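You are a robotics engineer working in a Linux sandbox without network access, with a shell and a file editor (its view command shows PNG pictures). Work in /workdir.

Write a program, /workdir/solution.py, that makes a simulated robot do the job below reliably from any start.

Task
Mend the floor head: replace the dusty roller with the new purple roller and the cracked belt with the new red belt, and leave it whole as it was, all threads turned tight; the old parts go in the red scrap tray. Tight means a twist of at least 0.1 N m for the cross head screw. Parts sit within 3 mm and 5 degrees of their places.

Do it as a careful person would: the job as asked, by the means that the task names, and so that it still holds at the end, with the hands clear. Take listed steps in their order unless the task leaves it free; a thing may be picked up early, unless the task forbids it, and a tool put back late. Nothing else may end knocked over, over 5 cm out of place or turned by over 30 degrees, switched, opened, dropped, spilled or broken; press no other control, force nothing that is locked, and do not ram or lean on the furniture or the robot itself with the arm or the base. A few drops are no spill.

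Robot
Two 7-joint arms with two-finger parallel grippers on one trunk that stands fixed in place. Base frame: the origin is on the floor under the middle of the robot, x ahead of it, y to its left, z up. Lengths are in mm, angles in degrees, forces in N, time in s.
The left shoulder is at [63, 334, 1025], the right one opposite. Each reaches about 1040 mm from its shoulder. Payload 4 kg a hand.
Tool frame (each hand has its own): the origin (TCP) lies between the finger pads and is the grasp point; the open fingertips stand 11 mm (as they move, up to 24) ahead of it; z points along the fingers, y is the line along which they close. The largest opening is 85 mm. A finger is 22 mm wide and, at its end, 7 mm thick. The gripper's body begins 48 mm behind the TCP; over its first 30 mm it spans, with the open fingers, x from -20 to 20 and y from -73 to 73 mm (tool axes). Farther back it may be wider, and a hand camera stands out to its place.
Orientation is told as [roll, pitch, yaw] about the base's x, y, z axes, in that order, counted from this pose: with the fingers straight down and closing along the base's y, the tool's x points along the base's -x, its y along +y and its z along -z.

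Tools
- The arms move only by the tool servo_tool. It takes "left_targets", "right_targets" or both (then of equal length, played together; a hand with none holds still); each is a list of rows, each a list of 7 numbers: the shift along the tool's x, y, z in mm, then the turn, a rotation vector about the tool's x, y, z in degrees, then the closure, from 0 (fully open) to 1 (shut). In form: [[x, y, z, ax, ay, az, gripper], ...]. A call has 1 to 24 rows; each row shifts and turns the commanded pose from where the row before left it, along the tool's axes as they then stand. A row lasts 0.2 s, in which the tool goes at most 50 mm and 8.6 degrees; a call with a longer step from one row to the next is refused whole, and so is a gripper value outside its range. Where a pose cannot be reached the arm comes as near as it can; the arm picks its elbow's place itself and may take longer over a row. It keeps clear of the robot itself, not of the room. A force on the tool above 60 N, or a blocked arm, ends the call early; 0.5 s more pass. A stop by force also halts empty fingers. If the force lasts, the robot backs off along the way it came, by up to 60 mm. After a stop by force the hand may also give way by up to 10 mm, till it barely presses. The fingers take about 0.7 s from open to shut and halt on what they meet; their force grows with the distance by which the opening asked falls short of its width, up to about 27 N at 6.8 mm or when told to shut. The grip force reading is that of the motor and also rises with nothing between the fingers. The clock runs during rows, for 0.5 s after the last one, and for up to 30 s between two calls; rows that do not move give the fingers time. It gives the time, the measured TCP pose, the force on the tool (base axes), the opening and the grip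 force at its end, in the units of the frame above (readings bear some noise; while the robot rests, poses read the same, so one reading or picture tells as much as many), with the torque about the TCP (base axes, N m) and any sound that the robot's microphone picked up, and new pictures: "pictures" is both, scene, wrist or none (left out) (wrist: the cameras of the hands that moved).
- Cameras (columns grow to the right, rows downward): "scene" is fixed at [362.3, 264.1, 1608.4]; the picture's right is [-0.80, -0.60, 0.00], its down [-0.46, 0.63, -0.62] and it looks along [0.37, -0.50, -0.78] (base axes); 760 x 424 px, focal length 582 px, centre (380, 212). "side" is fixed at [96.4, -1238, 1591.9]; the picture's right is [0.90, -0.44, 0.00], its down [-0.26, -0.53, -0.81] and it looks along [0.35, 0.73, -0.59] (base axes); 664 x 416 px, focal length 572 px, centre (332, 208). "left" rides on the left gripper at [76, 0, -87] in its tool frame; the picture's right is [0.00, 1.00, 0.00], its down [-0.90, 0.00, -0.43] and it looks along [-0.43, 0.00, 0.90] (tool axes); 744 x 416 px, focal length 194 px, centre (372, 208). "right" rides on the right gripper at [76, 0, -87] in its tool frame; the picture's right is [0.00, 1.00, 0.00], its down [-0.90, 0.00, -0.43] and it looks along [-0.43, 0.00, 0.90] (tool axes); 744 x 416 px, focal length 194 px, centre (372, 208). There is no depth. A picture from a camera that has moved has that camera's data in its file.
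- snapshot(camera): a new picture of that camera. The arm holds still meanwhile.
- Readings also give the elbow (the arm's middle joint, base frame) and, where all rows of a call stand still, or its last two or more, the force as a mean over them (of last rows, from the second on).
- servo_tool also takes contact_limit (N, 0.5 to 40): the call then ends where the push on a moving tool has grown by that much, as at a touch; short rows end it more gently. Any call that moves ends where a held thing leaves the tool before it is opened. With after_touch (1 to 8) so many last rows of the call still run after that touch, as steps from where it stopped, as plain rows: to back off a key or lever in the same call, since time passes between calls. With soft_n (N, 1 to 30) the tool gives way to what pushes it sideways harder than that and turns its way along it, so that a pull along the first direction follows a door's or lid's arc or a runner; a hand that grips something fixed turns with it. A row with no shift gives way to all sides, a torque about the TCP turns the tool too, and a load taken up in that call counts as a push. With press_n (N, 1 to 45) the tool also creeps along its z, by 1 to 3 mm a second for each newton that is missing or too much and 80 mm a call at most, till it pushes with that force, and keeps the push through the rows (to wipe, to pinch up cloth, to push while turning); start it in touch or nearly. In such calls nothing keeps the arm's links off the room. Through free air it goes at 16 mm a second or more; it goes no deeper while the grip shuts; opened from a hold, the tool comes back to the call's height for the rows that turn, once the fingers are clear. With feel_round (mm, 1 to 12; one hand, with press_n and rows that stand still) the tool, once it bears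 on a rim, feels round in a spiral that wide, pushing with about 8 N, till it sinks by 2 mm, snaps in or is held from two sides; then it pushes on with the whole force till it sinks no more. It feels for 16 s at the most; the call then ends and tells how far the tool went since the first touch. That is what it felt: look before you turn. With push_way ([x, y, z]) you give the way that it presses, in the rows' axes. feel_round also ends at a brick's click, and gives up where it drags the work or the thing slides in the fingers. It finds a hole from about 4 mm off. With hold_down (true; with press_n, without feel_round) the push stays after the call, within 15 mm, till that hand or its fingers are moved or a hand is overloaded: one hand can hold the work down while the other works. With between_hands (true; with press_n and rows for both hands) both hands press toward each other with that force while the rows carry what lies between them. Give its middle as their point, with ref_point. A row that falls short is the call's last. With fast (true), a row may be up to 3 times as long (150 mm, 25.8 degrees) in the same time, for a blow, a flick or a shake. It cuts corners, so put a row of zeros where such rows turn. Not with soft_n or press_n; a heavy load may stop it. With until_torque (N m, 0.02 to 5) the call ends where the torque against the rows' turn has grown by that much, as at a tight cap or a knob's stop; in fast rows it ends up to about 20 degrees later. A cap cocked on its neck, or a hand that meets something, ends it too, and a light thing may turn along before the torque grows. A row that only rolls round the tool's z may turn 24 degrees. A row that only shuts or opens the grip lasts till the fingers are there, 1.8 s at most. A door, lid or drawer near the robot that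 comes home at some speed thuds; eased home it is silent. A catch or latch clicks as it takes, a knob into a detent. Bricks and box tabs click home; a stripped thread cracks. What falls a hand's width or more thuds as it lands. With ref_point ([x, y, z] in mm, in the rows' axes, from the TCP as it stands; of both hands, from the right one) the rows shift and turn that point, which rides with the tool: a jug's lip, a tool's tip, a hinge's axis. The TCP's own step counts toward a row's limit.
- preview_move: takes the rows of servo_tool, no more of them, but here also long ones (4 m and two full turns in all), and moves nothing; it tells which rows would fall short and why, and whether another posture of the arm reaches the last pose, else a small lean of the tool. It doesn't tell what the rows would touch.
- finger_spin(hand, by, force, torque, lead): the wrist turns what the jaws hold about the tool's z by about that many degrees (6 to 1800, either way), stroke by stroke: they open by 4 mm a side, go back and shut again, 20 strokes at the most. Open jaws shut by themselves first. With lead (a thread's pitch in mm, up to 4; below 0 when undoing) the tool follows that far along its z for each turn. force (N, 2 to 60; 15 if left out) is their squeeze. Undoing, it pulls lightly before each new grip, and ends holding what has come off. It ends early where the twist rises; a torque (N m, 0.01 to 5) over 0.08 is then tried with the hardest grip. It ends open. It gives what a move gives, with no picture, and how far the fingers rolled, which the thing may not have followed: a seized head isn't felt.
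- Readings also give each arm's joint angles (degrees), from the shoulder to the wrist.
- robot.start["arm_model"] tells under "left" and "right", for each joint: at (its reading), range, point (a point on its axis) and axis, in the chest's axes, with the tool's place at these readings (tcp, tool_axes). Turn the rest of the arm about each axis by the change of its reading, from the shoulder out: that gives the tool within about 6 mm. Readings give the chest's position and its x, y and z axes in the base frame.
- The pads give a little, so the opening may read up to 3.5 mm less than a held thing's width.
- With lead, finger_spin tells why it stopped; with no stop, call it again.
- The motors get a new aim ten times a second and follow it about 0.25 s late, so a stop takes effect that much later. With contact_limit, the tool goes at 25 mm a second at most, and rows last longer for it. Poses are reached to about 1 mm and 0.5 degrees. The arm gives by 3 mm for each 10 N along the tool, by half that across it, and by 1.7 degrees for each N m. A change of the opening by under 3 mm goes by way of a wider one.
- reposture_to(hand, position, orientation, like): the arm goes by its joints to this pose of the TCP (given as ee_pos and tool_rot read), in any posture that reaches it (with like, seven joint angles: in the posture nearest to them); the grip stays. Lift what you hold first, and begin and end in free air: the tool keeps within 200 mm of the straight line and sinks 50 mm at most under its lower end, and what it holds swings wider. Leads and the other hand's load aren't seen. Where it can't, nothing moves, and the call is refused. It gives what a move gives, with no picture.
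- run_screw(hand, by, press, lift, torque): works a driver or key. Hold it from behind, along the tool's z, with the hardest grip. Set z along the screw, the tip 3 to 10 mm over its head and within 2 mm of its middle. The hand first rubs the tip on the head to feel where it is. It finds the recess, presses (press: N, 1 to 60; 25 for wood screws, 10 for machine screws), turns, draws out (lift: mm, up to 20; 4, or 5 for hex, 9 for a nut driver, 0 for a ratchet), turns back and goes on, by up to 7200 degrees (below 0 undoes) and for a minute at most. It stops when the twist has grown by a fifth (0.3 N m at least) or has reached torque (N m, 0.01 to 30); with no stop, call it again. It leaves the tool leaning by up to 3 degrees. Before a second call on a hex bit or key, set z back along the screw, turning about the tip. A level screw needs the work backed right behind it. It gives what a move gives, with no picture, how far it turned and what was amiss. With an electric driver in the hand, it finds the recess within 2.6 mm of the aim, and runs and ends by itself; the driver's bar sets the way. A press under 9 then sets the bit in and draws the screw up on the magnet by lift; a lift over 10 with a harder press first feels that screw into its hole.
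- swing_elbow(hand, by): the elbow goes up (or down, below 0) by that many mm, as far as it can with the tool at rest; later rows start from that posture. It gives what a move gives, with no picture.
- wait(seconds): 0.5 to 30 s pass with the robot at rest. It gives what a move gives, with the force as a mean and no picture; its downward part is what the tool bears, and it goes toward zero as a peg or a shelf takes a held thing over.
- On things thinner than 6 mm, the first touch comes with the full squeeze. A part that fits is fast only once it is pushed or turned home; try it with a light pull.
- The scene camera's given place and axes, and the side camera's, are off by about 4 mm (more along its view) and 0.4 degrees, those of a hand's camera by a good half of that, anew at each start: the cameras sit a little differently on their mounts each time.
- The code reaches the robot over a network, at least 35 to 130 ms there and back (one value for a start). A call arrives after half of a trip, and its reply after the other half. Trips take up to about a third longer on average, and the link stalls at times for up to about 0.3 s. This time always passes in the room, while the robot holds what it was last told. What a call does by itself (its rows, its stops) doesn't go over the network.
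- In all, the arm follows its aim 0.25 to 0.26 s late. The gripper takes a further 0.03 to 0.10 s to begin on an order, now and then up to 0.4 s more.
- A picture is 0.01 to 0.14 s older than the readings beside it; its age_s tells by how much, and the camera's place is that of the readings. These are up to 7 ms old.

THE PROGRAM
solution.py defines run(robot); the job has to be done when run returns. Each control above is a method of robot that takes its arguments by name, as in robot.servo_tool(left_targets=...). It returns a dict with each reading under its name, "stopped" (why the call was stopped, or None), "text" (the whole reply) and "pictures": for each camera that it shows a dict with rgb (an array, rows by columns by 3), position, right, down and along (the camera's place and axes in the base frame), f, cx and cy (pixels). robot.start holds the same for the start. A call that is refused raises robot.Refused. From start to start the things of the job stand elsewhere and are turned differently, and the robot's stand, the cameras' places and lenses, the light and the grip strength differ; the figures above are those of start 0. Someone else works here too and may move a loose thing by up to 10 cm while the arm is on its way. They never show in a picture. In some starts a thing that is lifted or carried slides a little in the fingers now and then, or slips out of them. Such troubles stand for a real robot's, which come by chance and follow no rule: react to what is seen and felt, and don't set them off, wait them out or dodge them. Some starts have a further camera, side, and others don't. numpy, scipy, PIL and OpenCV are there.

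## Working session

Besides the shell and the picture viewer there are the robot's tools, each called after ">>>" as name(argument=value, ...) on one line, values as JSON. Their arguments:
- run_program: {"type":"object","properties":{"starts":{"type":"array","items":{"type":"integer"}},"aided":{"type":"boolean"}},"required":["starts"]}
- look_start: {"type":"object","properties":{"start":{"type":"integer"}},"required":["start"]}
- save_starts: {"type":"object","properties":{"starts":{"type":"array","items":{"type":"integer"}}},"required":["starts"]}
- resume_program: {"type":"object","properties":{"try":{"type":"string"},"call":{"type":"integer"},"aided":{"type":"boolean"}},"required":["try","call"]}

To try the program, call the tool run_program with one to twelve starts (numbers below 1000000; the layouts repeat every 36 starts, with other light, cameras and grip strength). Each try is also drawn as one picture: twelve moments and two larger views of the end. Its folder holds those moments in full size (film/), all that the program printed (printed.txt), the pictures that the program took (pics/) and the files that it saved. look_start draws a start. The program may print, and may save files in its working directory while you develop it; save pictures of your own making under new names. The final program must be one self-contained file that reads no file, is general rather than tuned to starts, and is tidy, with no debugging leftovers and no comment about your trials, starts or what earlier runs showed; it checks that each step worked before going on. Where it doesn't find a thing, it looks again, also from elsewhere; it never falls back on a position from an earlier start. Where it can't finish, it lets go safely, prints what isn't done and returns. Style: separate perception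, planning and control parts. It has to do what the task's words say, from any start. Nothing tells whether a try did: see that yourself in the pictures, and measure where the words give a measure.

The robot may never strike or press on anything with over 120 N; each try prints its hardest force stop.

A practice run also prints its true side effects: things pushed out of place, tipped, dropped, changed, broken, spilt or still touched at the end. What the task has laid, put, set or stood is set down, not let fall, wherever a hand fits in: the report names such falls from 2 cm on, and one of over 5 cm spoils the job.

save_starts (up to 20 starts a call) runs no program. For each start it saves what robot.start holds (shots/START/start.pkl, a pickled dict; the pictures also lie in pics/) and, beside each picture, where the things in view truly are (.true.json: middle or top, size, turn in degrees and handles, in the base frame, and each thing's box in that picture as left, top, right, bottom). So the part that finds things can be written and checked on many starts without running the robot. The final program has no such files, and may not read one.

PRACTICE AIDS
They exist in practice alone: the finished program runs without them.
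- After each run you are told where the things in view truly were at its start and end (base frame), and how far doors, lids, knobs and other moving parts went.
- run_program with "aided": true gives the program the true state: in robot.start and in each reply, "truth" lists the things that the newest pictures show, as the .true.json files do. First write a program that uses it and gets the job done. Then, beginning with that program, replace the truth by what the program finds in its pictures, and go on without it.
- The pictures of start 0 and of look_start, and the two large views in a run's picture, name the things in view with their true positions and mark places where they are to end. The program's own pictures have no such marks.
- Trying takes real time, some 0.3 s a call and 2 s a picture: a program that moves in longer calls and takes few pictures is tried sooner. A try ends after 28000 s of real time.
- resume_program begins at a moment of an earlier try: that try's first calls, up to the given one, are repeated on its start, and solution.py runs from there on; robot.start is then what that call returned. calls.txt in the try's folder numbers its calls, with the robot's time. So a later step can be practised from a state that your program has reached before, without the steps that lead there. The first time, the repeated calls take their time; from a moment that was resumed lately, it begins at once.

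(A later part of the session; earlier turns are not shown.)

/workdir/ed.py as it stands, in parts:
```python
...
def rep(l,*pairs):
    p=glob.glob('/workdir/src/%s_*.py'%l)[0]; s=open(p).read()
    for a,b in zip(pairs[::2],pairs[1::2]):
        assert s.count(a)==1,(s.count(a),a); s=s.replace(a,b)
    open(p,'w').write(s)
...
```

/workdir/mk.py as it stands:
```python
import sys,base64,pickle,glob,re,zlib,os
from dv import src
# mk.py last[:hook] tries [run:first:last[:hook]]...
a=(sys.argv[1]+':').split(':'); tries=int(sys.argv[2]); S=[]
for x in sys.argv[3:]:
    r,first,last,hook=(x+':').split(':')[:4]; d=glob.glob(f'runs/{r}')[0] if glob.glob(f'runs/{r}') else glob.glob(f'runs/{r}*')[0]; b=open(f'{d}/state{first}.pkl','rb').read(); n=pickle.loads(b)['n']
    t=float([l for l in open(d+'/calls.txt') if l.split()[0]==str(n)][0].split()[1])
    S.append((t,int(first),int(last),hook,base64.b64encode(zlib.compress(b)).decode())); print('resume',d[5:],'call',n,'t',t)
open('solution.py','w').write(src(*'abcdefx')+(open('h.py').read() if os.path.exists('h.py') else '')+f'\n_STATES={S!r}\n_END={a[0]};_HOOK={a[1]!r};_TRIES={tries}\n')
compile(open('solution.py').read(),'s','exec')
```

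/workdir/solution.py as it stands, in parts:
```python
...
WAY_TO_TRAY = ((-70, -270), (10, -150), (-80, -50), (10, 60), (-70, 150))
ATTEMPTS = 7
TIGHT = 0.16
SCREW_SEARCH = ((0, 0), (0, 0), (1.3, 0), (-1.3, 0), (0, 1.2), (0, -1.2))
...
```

```bash
cd /workdir && cat src/c_perception* && cat ed.py dv.py sm.sh lg.sh
```

```text
# ======================================================================================
# Perception
# ======================================================================================

Fit = namedtuple("Fit", "pose share count")

# For each colour: a mix of the channels that falls across the thing's outline, and a test for its pixels.
COLOURS = {
    "red": ((1, -2, 1), lambda r, g, b: (r - np.maximum(g, b) > 0.25 * r + 4) & (r - 2 * g + b > 0.2 * r)),
    "yellow": ((0, 1, -1), lambda r, g, b: (g - b > 0.5 * g + 4) & (g > 0.66 * r) & (g < 1.05 * r)),
    "yellowish": ((0, 1, -1), lambda r, g, b: (g - b > 0.2 * g + 4) & (g > 0.6 * r) & (g < 1.05 * r)),
    "purple": ((1, -2, 1), lambda r, g, b: (b - g > 0.3 * b + 4) & (r - g > 0.08 * b) & (b > r)),
    "green": ((-1, 2, -1), lambda r, g, b: (g - r > 0.3 * g + 3) & (g - b > 0.15 * g)),
}


class View:
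    """A hand camera's picture with the camera's pose and the boxes that may stand in its way."""

    def __init__(self, picture, hand, blockers):
        rgb = picture["rgb"].astype(np.float32)
        self.told = np.eye(4)
        self.told[:3] = np.column_stack([picture[key] for key in ("right", "down", "along", "position")])
        self.focal, self.centre = picture["f"], np.array([picture["cx"], picture["cy"]]) - 0.5
        self.size = np.array(rgb.shape[1::-1])
        self.hand, self.tool, self.blockers = hand, hand.pose, blockers
        bright = rgb.max(2)
        greys = rgb[(np.ptp(rgb, axis=2) < 0.25 * bright) & (bright > 60) & (bright < 250)]
        cast = np.median(greys / greys.mean(1, keepdims=True), axis=0) if len(greys) else np.ones(3, np.float32)
        self.rgb = cv2.GaussianBlur(rgb / cast, (0, 0), 0.6)
        self.layers = {}

    @property
    def camera(self):
        return self.hand.base_fix @ self.told @ self.hand.mount_fix

    def layer(self, colour):
        """The colour's contrast picture and its mask."""
        if colour not in self.layers:
            mix, test = COLOURS[colour]
            self.layers[colour] = self.rgb @ np.float32(mix), test(*cv2.split(self.rgb)).astype(np.float32)
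        return self.layers[colour]

    def compare(self, earlier, level):
        """Add the layer of what has changed since an earlier view from the same place."""
        spots = self.on_level(np.indices(self.size).T.reshape(-1, 2), level).reshape(self.rgb.shape)
        now, before = np.log(self.rgb + 12), np.log(sample(earlier.rgb, earlier.project(spots)) + 12)
        now -= np.median(now - before, axis=(0, 1))
        change = np.maximum(cv2.erode(before, None) - now, now - cv2.dilate(before, None)).max(2)
        change = ndimage.grey_closing(change, 3)
        self.layers["changed"] = 100 * change, np.float32(change > 0.2)

    def project(self, points):
        local = apply(inv(self.camera), points)
        return self.centre + self.focal * local[..., :2] / np.maximum(local[..., 2:], 5.0)

    def on_level(self, pixels, height):
        rays = np.c_[(pixels - self.centre) / self.focal, np.ones(len(pixels))] @ self.camera[:3, :3].T
        return place(self.camera) + rays * (height - self.camera[2, 3]) / np.minimum(rays[:, 2:], -1e-3)

    def shows(self, points, blockers=()):
        """Which of the points lie in the picture with nothing known in front of them."""
        pixels = self.project(points)
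        shown = np.all((pixels > 3) & (pixels < self.size - 4), axis=1)
        for solid in [*self.blockers, *blockers]:
            into = inv(solid.pose)
            eye = apply(into, place(self.camera))
            rays = apply(into, points) - eye + 1e-9
            first, second = (-solid.half - eye) / rays, (solid.half - eye) / rays
            enter, leave = np.minimum(first, second).max(1), np.maximum(first, second).min(1)
            shown &= ~((enter < leave) & (enter < 1) & (enter > 0))
        return shown


def sample(picture, pixels):
    pixels = np.float32(pixels)
    return cv2.remap(picture, pixels[..., 0], pixels[..., 1], cv2.INTER_LINEAR, borderMode=cv2.BORDER_REPLICATE)


def draw(view, parts, pose, zoom=1):
    """The silhouette of convex parts, and the corners round each part's own outline."""
    canvas = np.zeros(view.size[::-1] * zoom, np.uint8)
    pixels = np.float32(view.project(apply(pose, np.concatenate(parts))))
    rims = []
    for part, spots in zip(parts, np.split(pixels, np.cumsum([len(part) for part in parts]))):
        rim = cv2.convexHull(spots, returnPoints=False)[:, 0]
        cv2.fillConvexPoly(canvas, np.int32(np.round(spots[rim] * zoom * 16)), 1, shift=4)
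        rims.append(part[rim])
    return canvas, rims


def outline(view, parts, pose, blockers):
    """Points of a thing that lie on its visible silhouette, and their outward directions in the picture."""
    canvas, rims = draw(view, parts, pose, zoom=2)
    starts, ends = np.concatenate(rims), np.concatenate([np.roll(rim, -1, axis=0) for rim in rims])
    runs = view.project(apply(pose, ends)) - view.project(apply(pose, starts))
    lengths = np.clip(norm(runs, axis=1), 1e-6, 400)
    marks = np.interp(np.arange(1, lengths.sum(), 2.0), np.append(0, np.cumsum(lengths)), np.arange(len(runs) + 1))
    edge = np.minimum(marks.astype(int), len(runs) - 1)
    points = starts[edge] + (marks - edge)[:, None] * (ends - starts)[edge]
    normals = (runs[:, ::-1] * [1, -1] / np.maximum(norm(runs, axis=1), 1e-6)[:, None])[edge]
    shown = view.shows(apply(pose, points), blockers)
    points, normals = points[shown], normals[shown]
    beside = view.project(apply(pose, points))[:, None] + normals[:, None] * [[1.0], [2.5]]
    beside = np.int32(np.round(2 * beside))
    free = ~canvas[beside[..., 1], beside[..., 0]].any(1)
    return points[free], normals[free]


def edge_offsets(view, colour, pixels, normals, reach):
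    """How far along each normal the colour ends; nan where it does not."""
    contrast, mask = view.layer(colour)
    along = np.arange(-reach - 2.5, reach + 2.6, 0.5)
    lines = pixels[:, None] + along[:, None] * normals[:, None]
    profile, inside = sample(contrast, lines), sample(mask, lines)
    fall = profile[:, 3:-5] - profile[:, 5:-3]
    before, here, after = fall[:, :-2], fall[:, 1:-1], fall[:, 2:]
    usable = (here >= before) & (here >= after) & (here > 4) & (inside[:, 3:-7] > 0.3) & (inside[:, 10:] < 0.5)
    best = np.argmax(usable * np.sqrt(np.abs(here)) * np.exp(-(along[5:-5] / reach) ** 2), axis=1)
    pick = np.arange(len(best)), best
    peak = 0.25 * (before[pick] - after[pick]) / np.minimum(before[pick] - 2 * here[pick] + after[pick], -1e-6)
    return np.where(usable[pick], along[5:-5][best] + peak, np.nan)


def outline_errors(view, shape, pose, blockers, reach):
    """The outline's errors in pixels, and their slopes by the thing's pose and by the camera's mount."""
    errors, slopes = [np.zeros(0)], [np.zeros((0, 12))]
    to_camera = inv(view.camera) @ pose
    for patch in shape:
        points, normals = outline(view, patch.parts, pose, blockers)
        if len(points):
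            errors.append(edge_offsets(view, patch.colour, view.project(apply(pose, points)), normals, reach))
            local = apply(to_camera, points)
            grade = np.c_[normals, -(normals * local[:, :2]).sum(1) / local[:, 2]] * view.focal / local[:, 2:]
            own = grade @ to_camera[:3, :3]
            slopes.append(np.c_[own, np.radians(np.cross(points, own)), -grade, np.radians(np.cross(grade, local))])
    return np.concatenate(errors), np.concatenate(slopes)


def fit(views, kind, pose, spread, blockers=(), reach=10, calibrate=False):
    """Lay a thing's outline on the colour edges in the views.

    spread tells how far each of the six freedoms may leave the first guess.
    calibrate corrects the camera's mount as well.
    """
    hand, guess = views[0].hand, pose
    stiffness = 1 / np.maximum([*spread, *np.multiply(calibrate, [2.5, 2.5, 2.5, 0.25, 0.25, 0.25])], 1e-4) ** 2
    for span in (reach, reach, reach, 0.6 * reach, 0.6 * reach, 3, 3, 2, 2, 2):
        span = max(2, round(span))
        found = [outline_errors(view, kind.shape, pose, [*blockers, *moved(kind.screens, pose)], span) for view in views]
        errors, slopes = map(np.concatenate, zip(*found))
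        seen = ~np.isnan(errors)
        weighted = slopes[seen].T / (1 + (errors[seen] / (0.4 * span)) ** 2) ** 2
        gone = inv(guess) @ pose
        drift = np.concatenate([place(gone), rotvec(gone), place(hand.mount_fix), rotvec(hand.mount_fix)])
        drift[6:] *= calibrate
        step = np.linalg.solve(weighted @ slopes[seen] + np.diag(stiffness), weighted @ errors[seen] - stiffness * drift)
        pose = pose @ nudge(step[:6])
        if calibrate:
            hand.mount_fix = hand.mount_fix @ nudge(step[6:])
    count = int((np.abs(errors[seen]) < 1.2).sum())
    return Fit(pose, count / max(len(errors), 1), count)


def merit(found):
    return found.count * found.share ** 2


def convincing(found):
    return found is not None and found.share > 0.5 and found.count > 50


def blobs(view, colour):
    """The pixels of each patch of a colour; small gaps are bridged."""
    mask = view.layer(colour)[1] > 0
    labels, count = ndimage.label(ndimage.binary_dilation(mask, iterations=3 if colour == "purple" else 1))
    patches = [np.argwhere(mask & (labels == label))[:, ::-1] for label in range(1, count + 1)]
    return [pixels[::1 + len(pixels) // 400] for pixels in patches if len(pixels) > 40]


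def overlap(view, patch, pose, blockers):
    """How well a patch's silhouette covers its colour and nothing more, from 0 to 1."""
    if not view.shows(apply(pose, [np.concatenate(patch.parts).mean(0)]), blockers)[0]:
        return 0.0
    canvas = draw(view, patch.parts, pose)[0]
    left, top, width, height = cv2.boundingRect(canvas)
    window = np.s_[max(top - 8, 0):top + height + 8, max(left - 8, 0):left + width + 8]
    drawn, seen = (cv2.GaussianBlur(np.float32(layer[window]), (0, 0), 2)
                   for layer in (canvas, view.layer(patch.colour)[1]))
    return np.minimum(drawn, seen).sum() / (np.maximum(drawn, seen)[drawn > 1e-3].sum() + 50)


def extent(kind):
    """The middle of a thing's coloured part and its lengths along its axes."""
    points = np.concatenate(kind.shape[0].parts)
    return (points.min(0) + points.max(0)) / 2, np.ptp(points, axis=0)


def tumbles(kind):
    """Poses over a level in which a fallen thing may have come to lie."""
    middle, lengths = extent(kind)
    sides = [turn(z=90)] if lengths.argmax() == 1 else [turn(x=(90 if kind is COVER else 45) * i) for i in range(4)]
    for side, slope, height in itertools.product(sides, (-22, 0, 22), (10, 30, 50, 70)):
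        yield shift(z=height) @ turn(y=slope) @ side @ shift(*-middle)


def guesses(view, kind, rests):
    """Poses in which a thing that lies in one of some rests would give rise to a blob of the view."""
    middle, lengths = extent(kind)
    for pixels, rest in itertools.product(blobs(view, kind.colour), rests):
        spots = view.on_level(pixels, apply(rest, middle)[2])[:, :2]
        centre, sides, angle = cv2.minAreaRect(np.float32(spots))
        if 0.4 < max(sides) / lengths.max() < 3 and norm(centre - view.camera[:2, 3]) < 500:
            for yaw in angle + np.arange(0, 360, 90):
                pose = turn(z=yaw) @ rest
                yield shift(*(centre - apply(pose, middle)[:2])) @ pose


def search(views, kind, levels, blockers=(), last=None, fallen=False):
    """The best fit of a thing anywhere in the views, or None.

    The plate and the standing cover look alike from both ends, so they are taken to face about as they last did.
    """
    rests = [shift(z=level) @ rest for rest in (tumbles(kind) if fallen else kind.rests) for level in levels]
    poses = [pose for view in views for pose in guesses(view, kind, rests)]
    if last is not None and (kind is PLATE or kind is COVER and not fallen):
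        poses = [pose for pose in poses if pose[:3, 0] @ last[:3, 0] > 0]
    poses.sort(key=lambda pose: -sum(overlap(view, patch, pose, blockers) for view in views for patch in kind.shape))
    chosen = []
    for pose in poses:
        if len(chosen) < (50 if fallen else 12) and all(max(apart(pose, other)) > 10 + 5 * fallen for other in chosen):
            chosen.append(pose)
    fits = (fit(views, kind, pose, freedoms(kind, pose, fallen), blockers) for pose in chosen)
    return max(fits, key=merit, default=None)


def freedoms(kind, pose, fallen):
    """How far a lying thing may be from a guess, in its own axes. The plate's thin stripe hardly tells its height."""
    if fallen:
        return [15, 15, 15, 10, 0 if extent(kind)[1].argmax() == 1 else 10, 10]
    upright = np.abs(pose[2, :3]) > 0.7
    return [*np.where(upright, 0 if kind is PLATE else 5, 20), *np.where(upright, 10, 0.02)]


def bristle_match(view, pose):
    """How well the roller's bristle rows lie on their colours and break up the purple of its body."""
    eye = apply(inv(pose), place(view.camera))[::2]
    purple = view.layer("purple")[0]
    body = np.percentile(sample(purple, view.project(apply(pose, bristle_tufts(0) * [0, 1, 0]))), 70) + 1
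    match = 0.0
    for row, colour in enumerate((None, "yellow", "green")):
        tufts = bristle_tufts(row)
        rays = (eye - tufts[:, ::2]) / norm(eye - tufts[:, ::2], axis=1, keepdims=True)
        in_line = np.abs(tufts[:, 0] * rays[:, 1] - tufts[:, 2] * rays[:, 0]) < 11
        in_front = (tufts[:, ::2] * rays).sum(1) > 0
        shown, pixels = view.shows(apply(pose, tufts)), view.project(apply(pose, tufts))
        match += 2 * (0.6 - np.clip(sample(purple, pixels).ravel() / body, 0, 1))[shown & in_line & in_front].sum()
        if colour:
            match += (sample(view.layer(colour)[1], pixels).ravel() - 0.5)[shown & (in_front | ~in_line)].sum()
    return match


def rolled(views, pose, flips=(0, 180)):
    """Turn a fitted roller end for end and about its axis till its bristle rows match."""
    def match(candidate):
        return sum(bristle_match(view, candidate) for view in views)

    pose = max((pose @ turn(z=flip) @ turn(y=roll) for flip in flips for roll in range(0, 360, 4)), key=match)
    return max((pose @ turn(y=roll) for roll in np.arange(-4, 4.1, 0.5)), key=match)


def aimed_by_bit(view, pose):
    """Swing the held driver's pose about its grip till the bit is where it shows against the yellow cover."""
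    along, across = np.meshgrid(np.arange(-20, 24, 0.1), np.arange(-8, 8.1, 0.2), indexing="ij")
    rgb = sample(view.rgb, view.project(apply(pose, DRIVER_TIP + np.dstack([along, across, 0 * along]))))
    yellow = (rgb[..., 1] - rgb[..., 2]) / (rgb[..., 1] + 1)
    steel = yellow < 0.6 * np.percentile(yellow, 70)
    widths = steel.sum(1)
    full = np.median(widths[-50:])
    narrow = np.flatnonzero(widths < 9)
    if not 15 < full < 50 or not len(narrow):
        return None
    x, y = along[narrow[-1], 0] - BIT_POINT, across[narrow[-1]:][steel[narrow[-1]:]].mean()
    return pose @ turn(*np.degrees(np.array([-y, x]) / DRIVER_TIP[2]))


def locate(views, kind, table, blockers, last, fallen):
    """The pose of a thing that lies about, or None; last is where it was last known to be."""
    fits = [search(views, kind, [table], blockers, last, fallen)]
    if last is not None and kind is not PLATE and not fallen:
        fits.append(fit(views, kind, last, (10, 10, 10, 3, 3 * (kind is not ROLLER), 5), blockers))
    found = max(filter(convincing, fits), key=merit, default=None)
    if found is None:
        return None
    if kind is DRIVER:
        return fit(views, kind, shift(*place(found.pose)), (10, 10, 5, 0, 0, 0), blockers).pose
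    return rolled(views, found.pose) if kind is ROLLER else found.pose


def still_there(view, kind, pose, table, blockers):
    """Whether a view shows a thing at a pose, and not better anywhere else."""
    here = fit([view], kind, pose, (1.5, 1.5, 1.5, 0, 0, 0), blockers, reach=4)
    elsewhere = search([view], kind, [table], blockers, pose)
    if convincing(elsewhere) and apart(elsewhere.pose, pose)[0] > 15 and merit(elsewhere) > 1.3 * merit(here):
        return False
    return here.share > 0.35


def in_fingers(view, holder):
    """The fit of a held thing. It may have slid and swung between the pads; a pinched one may also sit askew."""
    kind, pads = holder.load.kind, holder.pose @ shift(z=FINGERTIP - 6)
    grip = inv(pads) @ holder.load_pose
    held = kind._replace(shape=[Patch(colour, [apply(grip, part) for part in parts]) for colour, parts in kind.shape],
                         screens=moved(kind.screens, grip))
    sideways, deep, askew = float(view.hand is holder and kind is not PLATE), 3 * (kind is not PLATE), 3 * holder.pinching
    starts = ((0, 0), (-30, 0), (-12, 0), (12, 0), (30, 0), (0, -20), (0, -8), (0, 8), (0, 20))
    fits = [fit([view], held, pads @ shift(x=slide) @ turn(y=swing), (6, sideways, deep, askew, 5, askew))
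            for slide, swing in starts]
    best = max(fits, key=lambda found: merit(found) * (1.15 if found is fits[0] else 1))
    centred = shift(y=0 if holder.pinching else -(inv(pads) @ best.pose)[1, 3])
    if kind is ROLLER:
        grip = inv(best.pose) @ rolled([view], best.pose @ grip, flips=(0,))
    return best._replace(pose=best.pose @ centred @ grip)


def driver_in_fingers(view, pose):
    """The held driver's pose, or None: its body tells how deep it sits in the fingers, its bit how it leans."""
    for depths in ((0, -6, 6, 12), (0,)):
        body = max((fit([view], DRIVER, pose @ shift(z=depth), (0.1, 0.5, 6, 0, 0, 0)) for depth in depths), key=merit)
        pose = aimed_by_bit(view, body.pose)
        if pose is None:
            break
    return pose


def bare_table(views, points, blockers):
    """Which points on the table are free of wood, mats and the like in at least one view."""
    bare = np.zeros(points.shape[:2], bool)
    for view in views:
        rgb = sample(view.rgb, view.project(points))
        tint = np.ptp(rgb, axis=2)
        plain = (tint < 0.25 * rgb.max(2)) | (rgb[..., 1] - rgb.min(2) < 0.25 * tint)
        bare |= plain & view.shows(points.reshape(-1, 3), blockers).reshape(bare.shape)
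    return ndimage.binary_opening(bare)


import glob
def rep(l,*pairs):
    p=glob.glob('/workdir/src/%s_*.py'%l)[0]; s=open(p).read()
    for a,b in zip(pairs[::2],pairs[1::2]):
        assert s.count(a)==1,(s.count(a),a); s=s.replace(a,b)
    open(p,'w').write(s)
def fn(l,name,text):
    import re
    p=glob.glob('/workdir/src/%s_*.py'%l)[0]; s=open(p).read()
    m=re.search(r'^( *)def %s\('%name,s,re.M); n=len(m.group(1))
    e=re.compile(r'\n+(?= {0,%d}[^\s])|\n+\Z'%n).search(s,m.end())
    t=text.strip('\n'); s=s[:m.start()]+t+s[e.start():] if t else s[:m.start()]+s[e.end():]
    open(p,'w').write(s)
import pickle, numpy as np, cv2
from PIL import Image
def loadv(s,run='031'): return pickle.load(open(f'/workdir/runs/{run}_start{s}/views.pkl','rb'))
def save(ims,cols,sc=1,name='m'):
    ims=[cv2.resize(i,None,fx=sc,fy=sc,interpolation=cv2.INTER_CUBIC if sc>1 else cv2.INTER_AREA) if sc!=1 else i for i in ims]
    w=max(i.shape[1] for i in ims);h=max(i.shape[0] for i in ims)
    W=Image.new('RGB',(w*cols,h*((len(ims)+cols-1)//cols)))
    for i,im in enumerate(ims): W.paste(Image.fromarray(im),(w*(i%cols),h*(i//cols)))
    W.save('/workdir/pics/'+name+'.png')
import glob
def src(*letters):
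    return ''.join(open(glob.glob('/workdir/src/%s_*.py'%l)[0]).read() for l in letters)
class FH:
    def __init__(s): s.mount_fix=np.eye(4); s.base_fix=np.eye(4); s.pose=np.eye(4)
def mkviews(G,s,run='031'):
    V=loadv(s,run); H={'left':FH(),'right':FH()}; out={}
    for k,v in V.items():
        bl=[G['Box'](b.pose,b.half+2) for side,(T,w) in v['hands'].items() for b in G['moved'](G['hand_boxes'](w)[:(10 if side==v['side'] else None)],T)]
        out[k]=G['View'](v['pic'],H[v['side']],bl); out[k].raw=v['pic']['rgb']; out[k].truth=v['truth']; out[k].tool=v['hands'][v['side']][0]
    return out
def tru(V,n):
    for v in V.values():
        for t in v.truth:
            if t['name']==n: return t
def overlay(G,v,shape,pose,blockers=(),sc=3,pad=25,crop=True):
    im=cv2.resize(v.raw,None,fx=sc,fy=sc,interpolation=cv2.INTER_CUBIC); allp=[]
    for p in shape:
        P,N=G['outline'](v,p.parts,pose,blockers)
        if not len(P): continue
        uv=v.project(G['apply'](pose,P)); e=G['edge_offsets'](v,p.colour,uv,N,3); allp.append(uv)
        for q,ee in zip(uv,e): cv2.circle(im,tuple(np.int32(np.round(((q+.5)*sc-.5)))),1 if sc>=3 else 0,(0,255,0) if abs(ee)<.6 else (0,255,255) if abs(ee)<1.2 else (255,255,255) if ee==ee else (0,0,255),-1)
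    if not crop or not allp: return im if not crop else im[:10,:10]
    a=np.concatenate(allp); lo=np.maximum(a.min(0)-pad,0).astype(int)*sc; hi=(a.max(0)+pad).astype(int)*sc
    return im[lo[1]:hi[1],lo[0]:hi[0]]
np.set_printoptions(precision=2,suppress=True,linewidth=170)
def calib(G,s):
    V=mkviews(G,s); t=tru(V,'grey sole plate')['centre']; H={}
    for pre in ('','l_'): H[pre]=G['fit']([v for k,v in V.items() if k[:-1] in (pre+'s',pre+'c')],G['HEAD'],G['shift'](t[0],t[1]-5,780),[20,20,20,0,0,5],calibrate=True).pose
    return V,H
import json
def oldview(G,run,name,hand,w):
    d=json.load(open(f'/workdir/runs/{run}_start26/{name}.json')); d['rgb']=np.array(Image.open(f'/workdir/runs/{run}_start26/{name}.png').convert('RGB'))
    t=G['turn']; T=G['shift'](*d['tcp'])@t(z=d['rot'][2])@t(y=d['rot'][1])@t(x=d['rot'][0])@G['DOWN']
    v=G['View'](d,hand,[G['Box'](b.pose,b.half+2) for b in G['moved'](G['hand_boxes'](w)[:10],T)]); v.raw=d['rgb']; v.truth=d['truth']; v.tool=T; return v
def runviews(G,run):
    d=glob.glob(f'/workdir/runs/{run}*')[0] if not glob.glob(f'/workdir/runs/{run}') else f'/workdir/runs/{run}'; f=open(d+'/views.pkl','rb'); out=[]
    while True:
        try: r=pickle.load(f)
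        except EOFError: return out
        h=FH(); h.mount_fix=r['mount']; h.base_fix=r['base']; p=dict(r['pic'],rgb=cv2.imread(d+'/v%03d.png'%len(out))[...,::-1].copy())
        v=G['View'](p,h,[G['Box'](*b) for b in r['blockers']]); v.raw=p['rgb']; v.truth=r['truth']; v.r=r; v.tool=r['right']; out.append(v)
def wire(G,v,boxes,sc=2):
    im=cv2.resize(v.raw,None,fx=sc,fy=sc,interpolation=cv2.INTER_CUBIC)
    for b in boxes:
        uv=np.int32((v.project(G['corners'](b))+.5)*sc)
        for i in range(8):
            for k in (1,2,4):
                if not i&k: cv2.line(im,tuple(map(int,uv[i])),tuple(map(int,uv[i|k])),(0,255,0),1)
    return im
def bench(G,run,k):
    B=pickle.load(open(f'/workdir/runs/{run}/state{k}.pkl','rb'))['B']; K={k.name:k for k in list(G.values()) if isinstance(k,G['Kind'])}
    b=G['Bench'](B['head']); vars(b).update(B,things={n:(K[n],p) for n,p in B['things'].items()},fixtures=[G['Box'](*x) for x in B['fixtures']]); return b
def plan(G,b,extra=()):
    im=cv2.resize(np.uint8(np.dstack([np.where(b.room>0,220,90)]*3)),None,fx=3,fy=3,interpolation=cv2.INTER_NEAREST)
    for s,c in [(s,(0,0,255)) for s in b.solids()]+[(s,(255,0,0)) for s in extra]:
        p=(G['apply'](np.linalg.inv(b.head),G['corners'](s))[:,:2]-G['MAP_CORNER'])[:,::-1]; cv2.polylines(im,[cv2.convexHull(np.int32(p))],True,c,1)
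    return im
#!/bin/bash
# summary of runs
for d in runs/$1*; do echo -n "== ${d#runs/}: "; awk '/^STEP/{s=$2} $1+0>0{n=$1+0} /^(SETB|CRASH|REFUSED)/{print "#" s "@" n, $0} /^END/{print}' $d/log.txt | sed -E 's/SETBACK (the )?//' | cut -c1-70 | tr '\n' ';'; echo; done
#!/bin/bash
# lg.sh run from to : log lines between two call numbers
awk -v a=$2 -v b=$3 '$1+0>0{n=$1+0} n>=a&&n<=b' runs/$1/log.txt | sed -E 's/ M \S+//; s/  +/ /g; s/\[ /[/g' | cut -c1-${4:-150}
```

```bash
cd /workdir && python - <<'E'
from ed import *
rep('f',"ATTEMPTS = 7\n","PLATE_LIFT = 11.0\nATTEMPTS = 7\n")
E
python mk.py 14 4 && python - <<'E'
import ast,builtins,re
s=open('/workdir/solution.py').read(); G={}
exec(s,G)
t=ast.parse(s)
# crude undefined-name check
import symtable
def walk(tb):
    for sy in tb.get_symbols():
        if sy.is_global() and sy.is_referenced() and sy.get_name() not in G and not hasattr(builtins,sy.get_name()): print('undefined',sy.get_name(),'in',tb.get_name())
    for c in tb.get_children(): walk(c)
walk(symtable.symtable(s,'s','exec'))
attrs={n.attr for n in ast.walk(t) if isinstance(n,ast.Attribute) and isinstance(n.value,ast.Name) and n.value.id in('self','hand','left','right','bench')}
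defs={n.name for n in ast.walk(t) if isinstance(n,ast.FunctionDef)}|{n.attr for n in ast.walk(t) if isinstance(n,ast.Attribute) and isinstance(n.ctx,ast.Store)}
print(attrs-defs)
E
cat > /workdir/chk.py <<'E'
import ast,builtins,symtable,sys
s=open('/workdir/solution.py').read(); G={}
exec(s,G); t=ast.parse(s)
def walk(tb):
    for sy in tb.get_symbols():
        if sy.is_global() and sy.is_referenced() and sy.get_name() not in G and not hasattr(builtins,sy.get_name()): print('undefined',sy.get_name(),'in',tb.get_name())
    for c in tb.get_children(): walk(c)
walk(symtable.symtable(s,'s','exec'))
attrs={n.attr for n in ast.walk(t) if isinstance(n,ast.Attribute) and (isinstance(n.value,ast.Name) and n.value.id in('self','hand','left','right','bench','job') or isinstance(n.value,ast.Attribute) and n.value.attr in ('bench','left','right'))}
defs={n.name for n in ast.walk(t) if isinstance(n,ast.FunctionDef)}|{n.attr for n in ast.walk(t) if isinstance(n,ast.Attribute) and isinstance(n.ctx,ast.Store)}
print('unknown attrs',attrs-defs)
import re
for n in sorted(defs|{k for k in G if not k.startswith('_')}):
    if len(re.findall(r'\b%s\b'%n,s))<2: print('unused',n)
E
```

```text
undefined solid in top
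undefined part in top
undefined stops in top
undefined x in top
undefined y in top
undefined yaw in top
undefined k in top
set()
```

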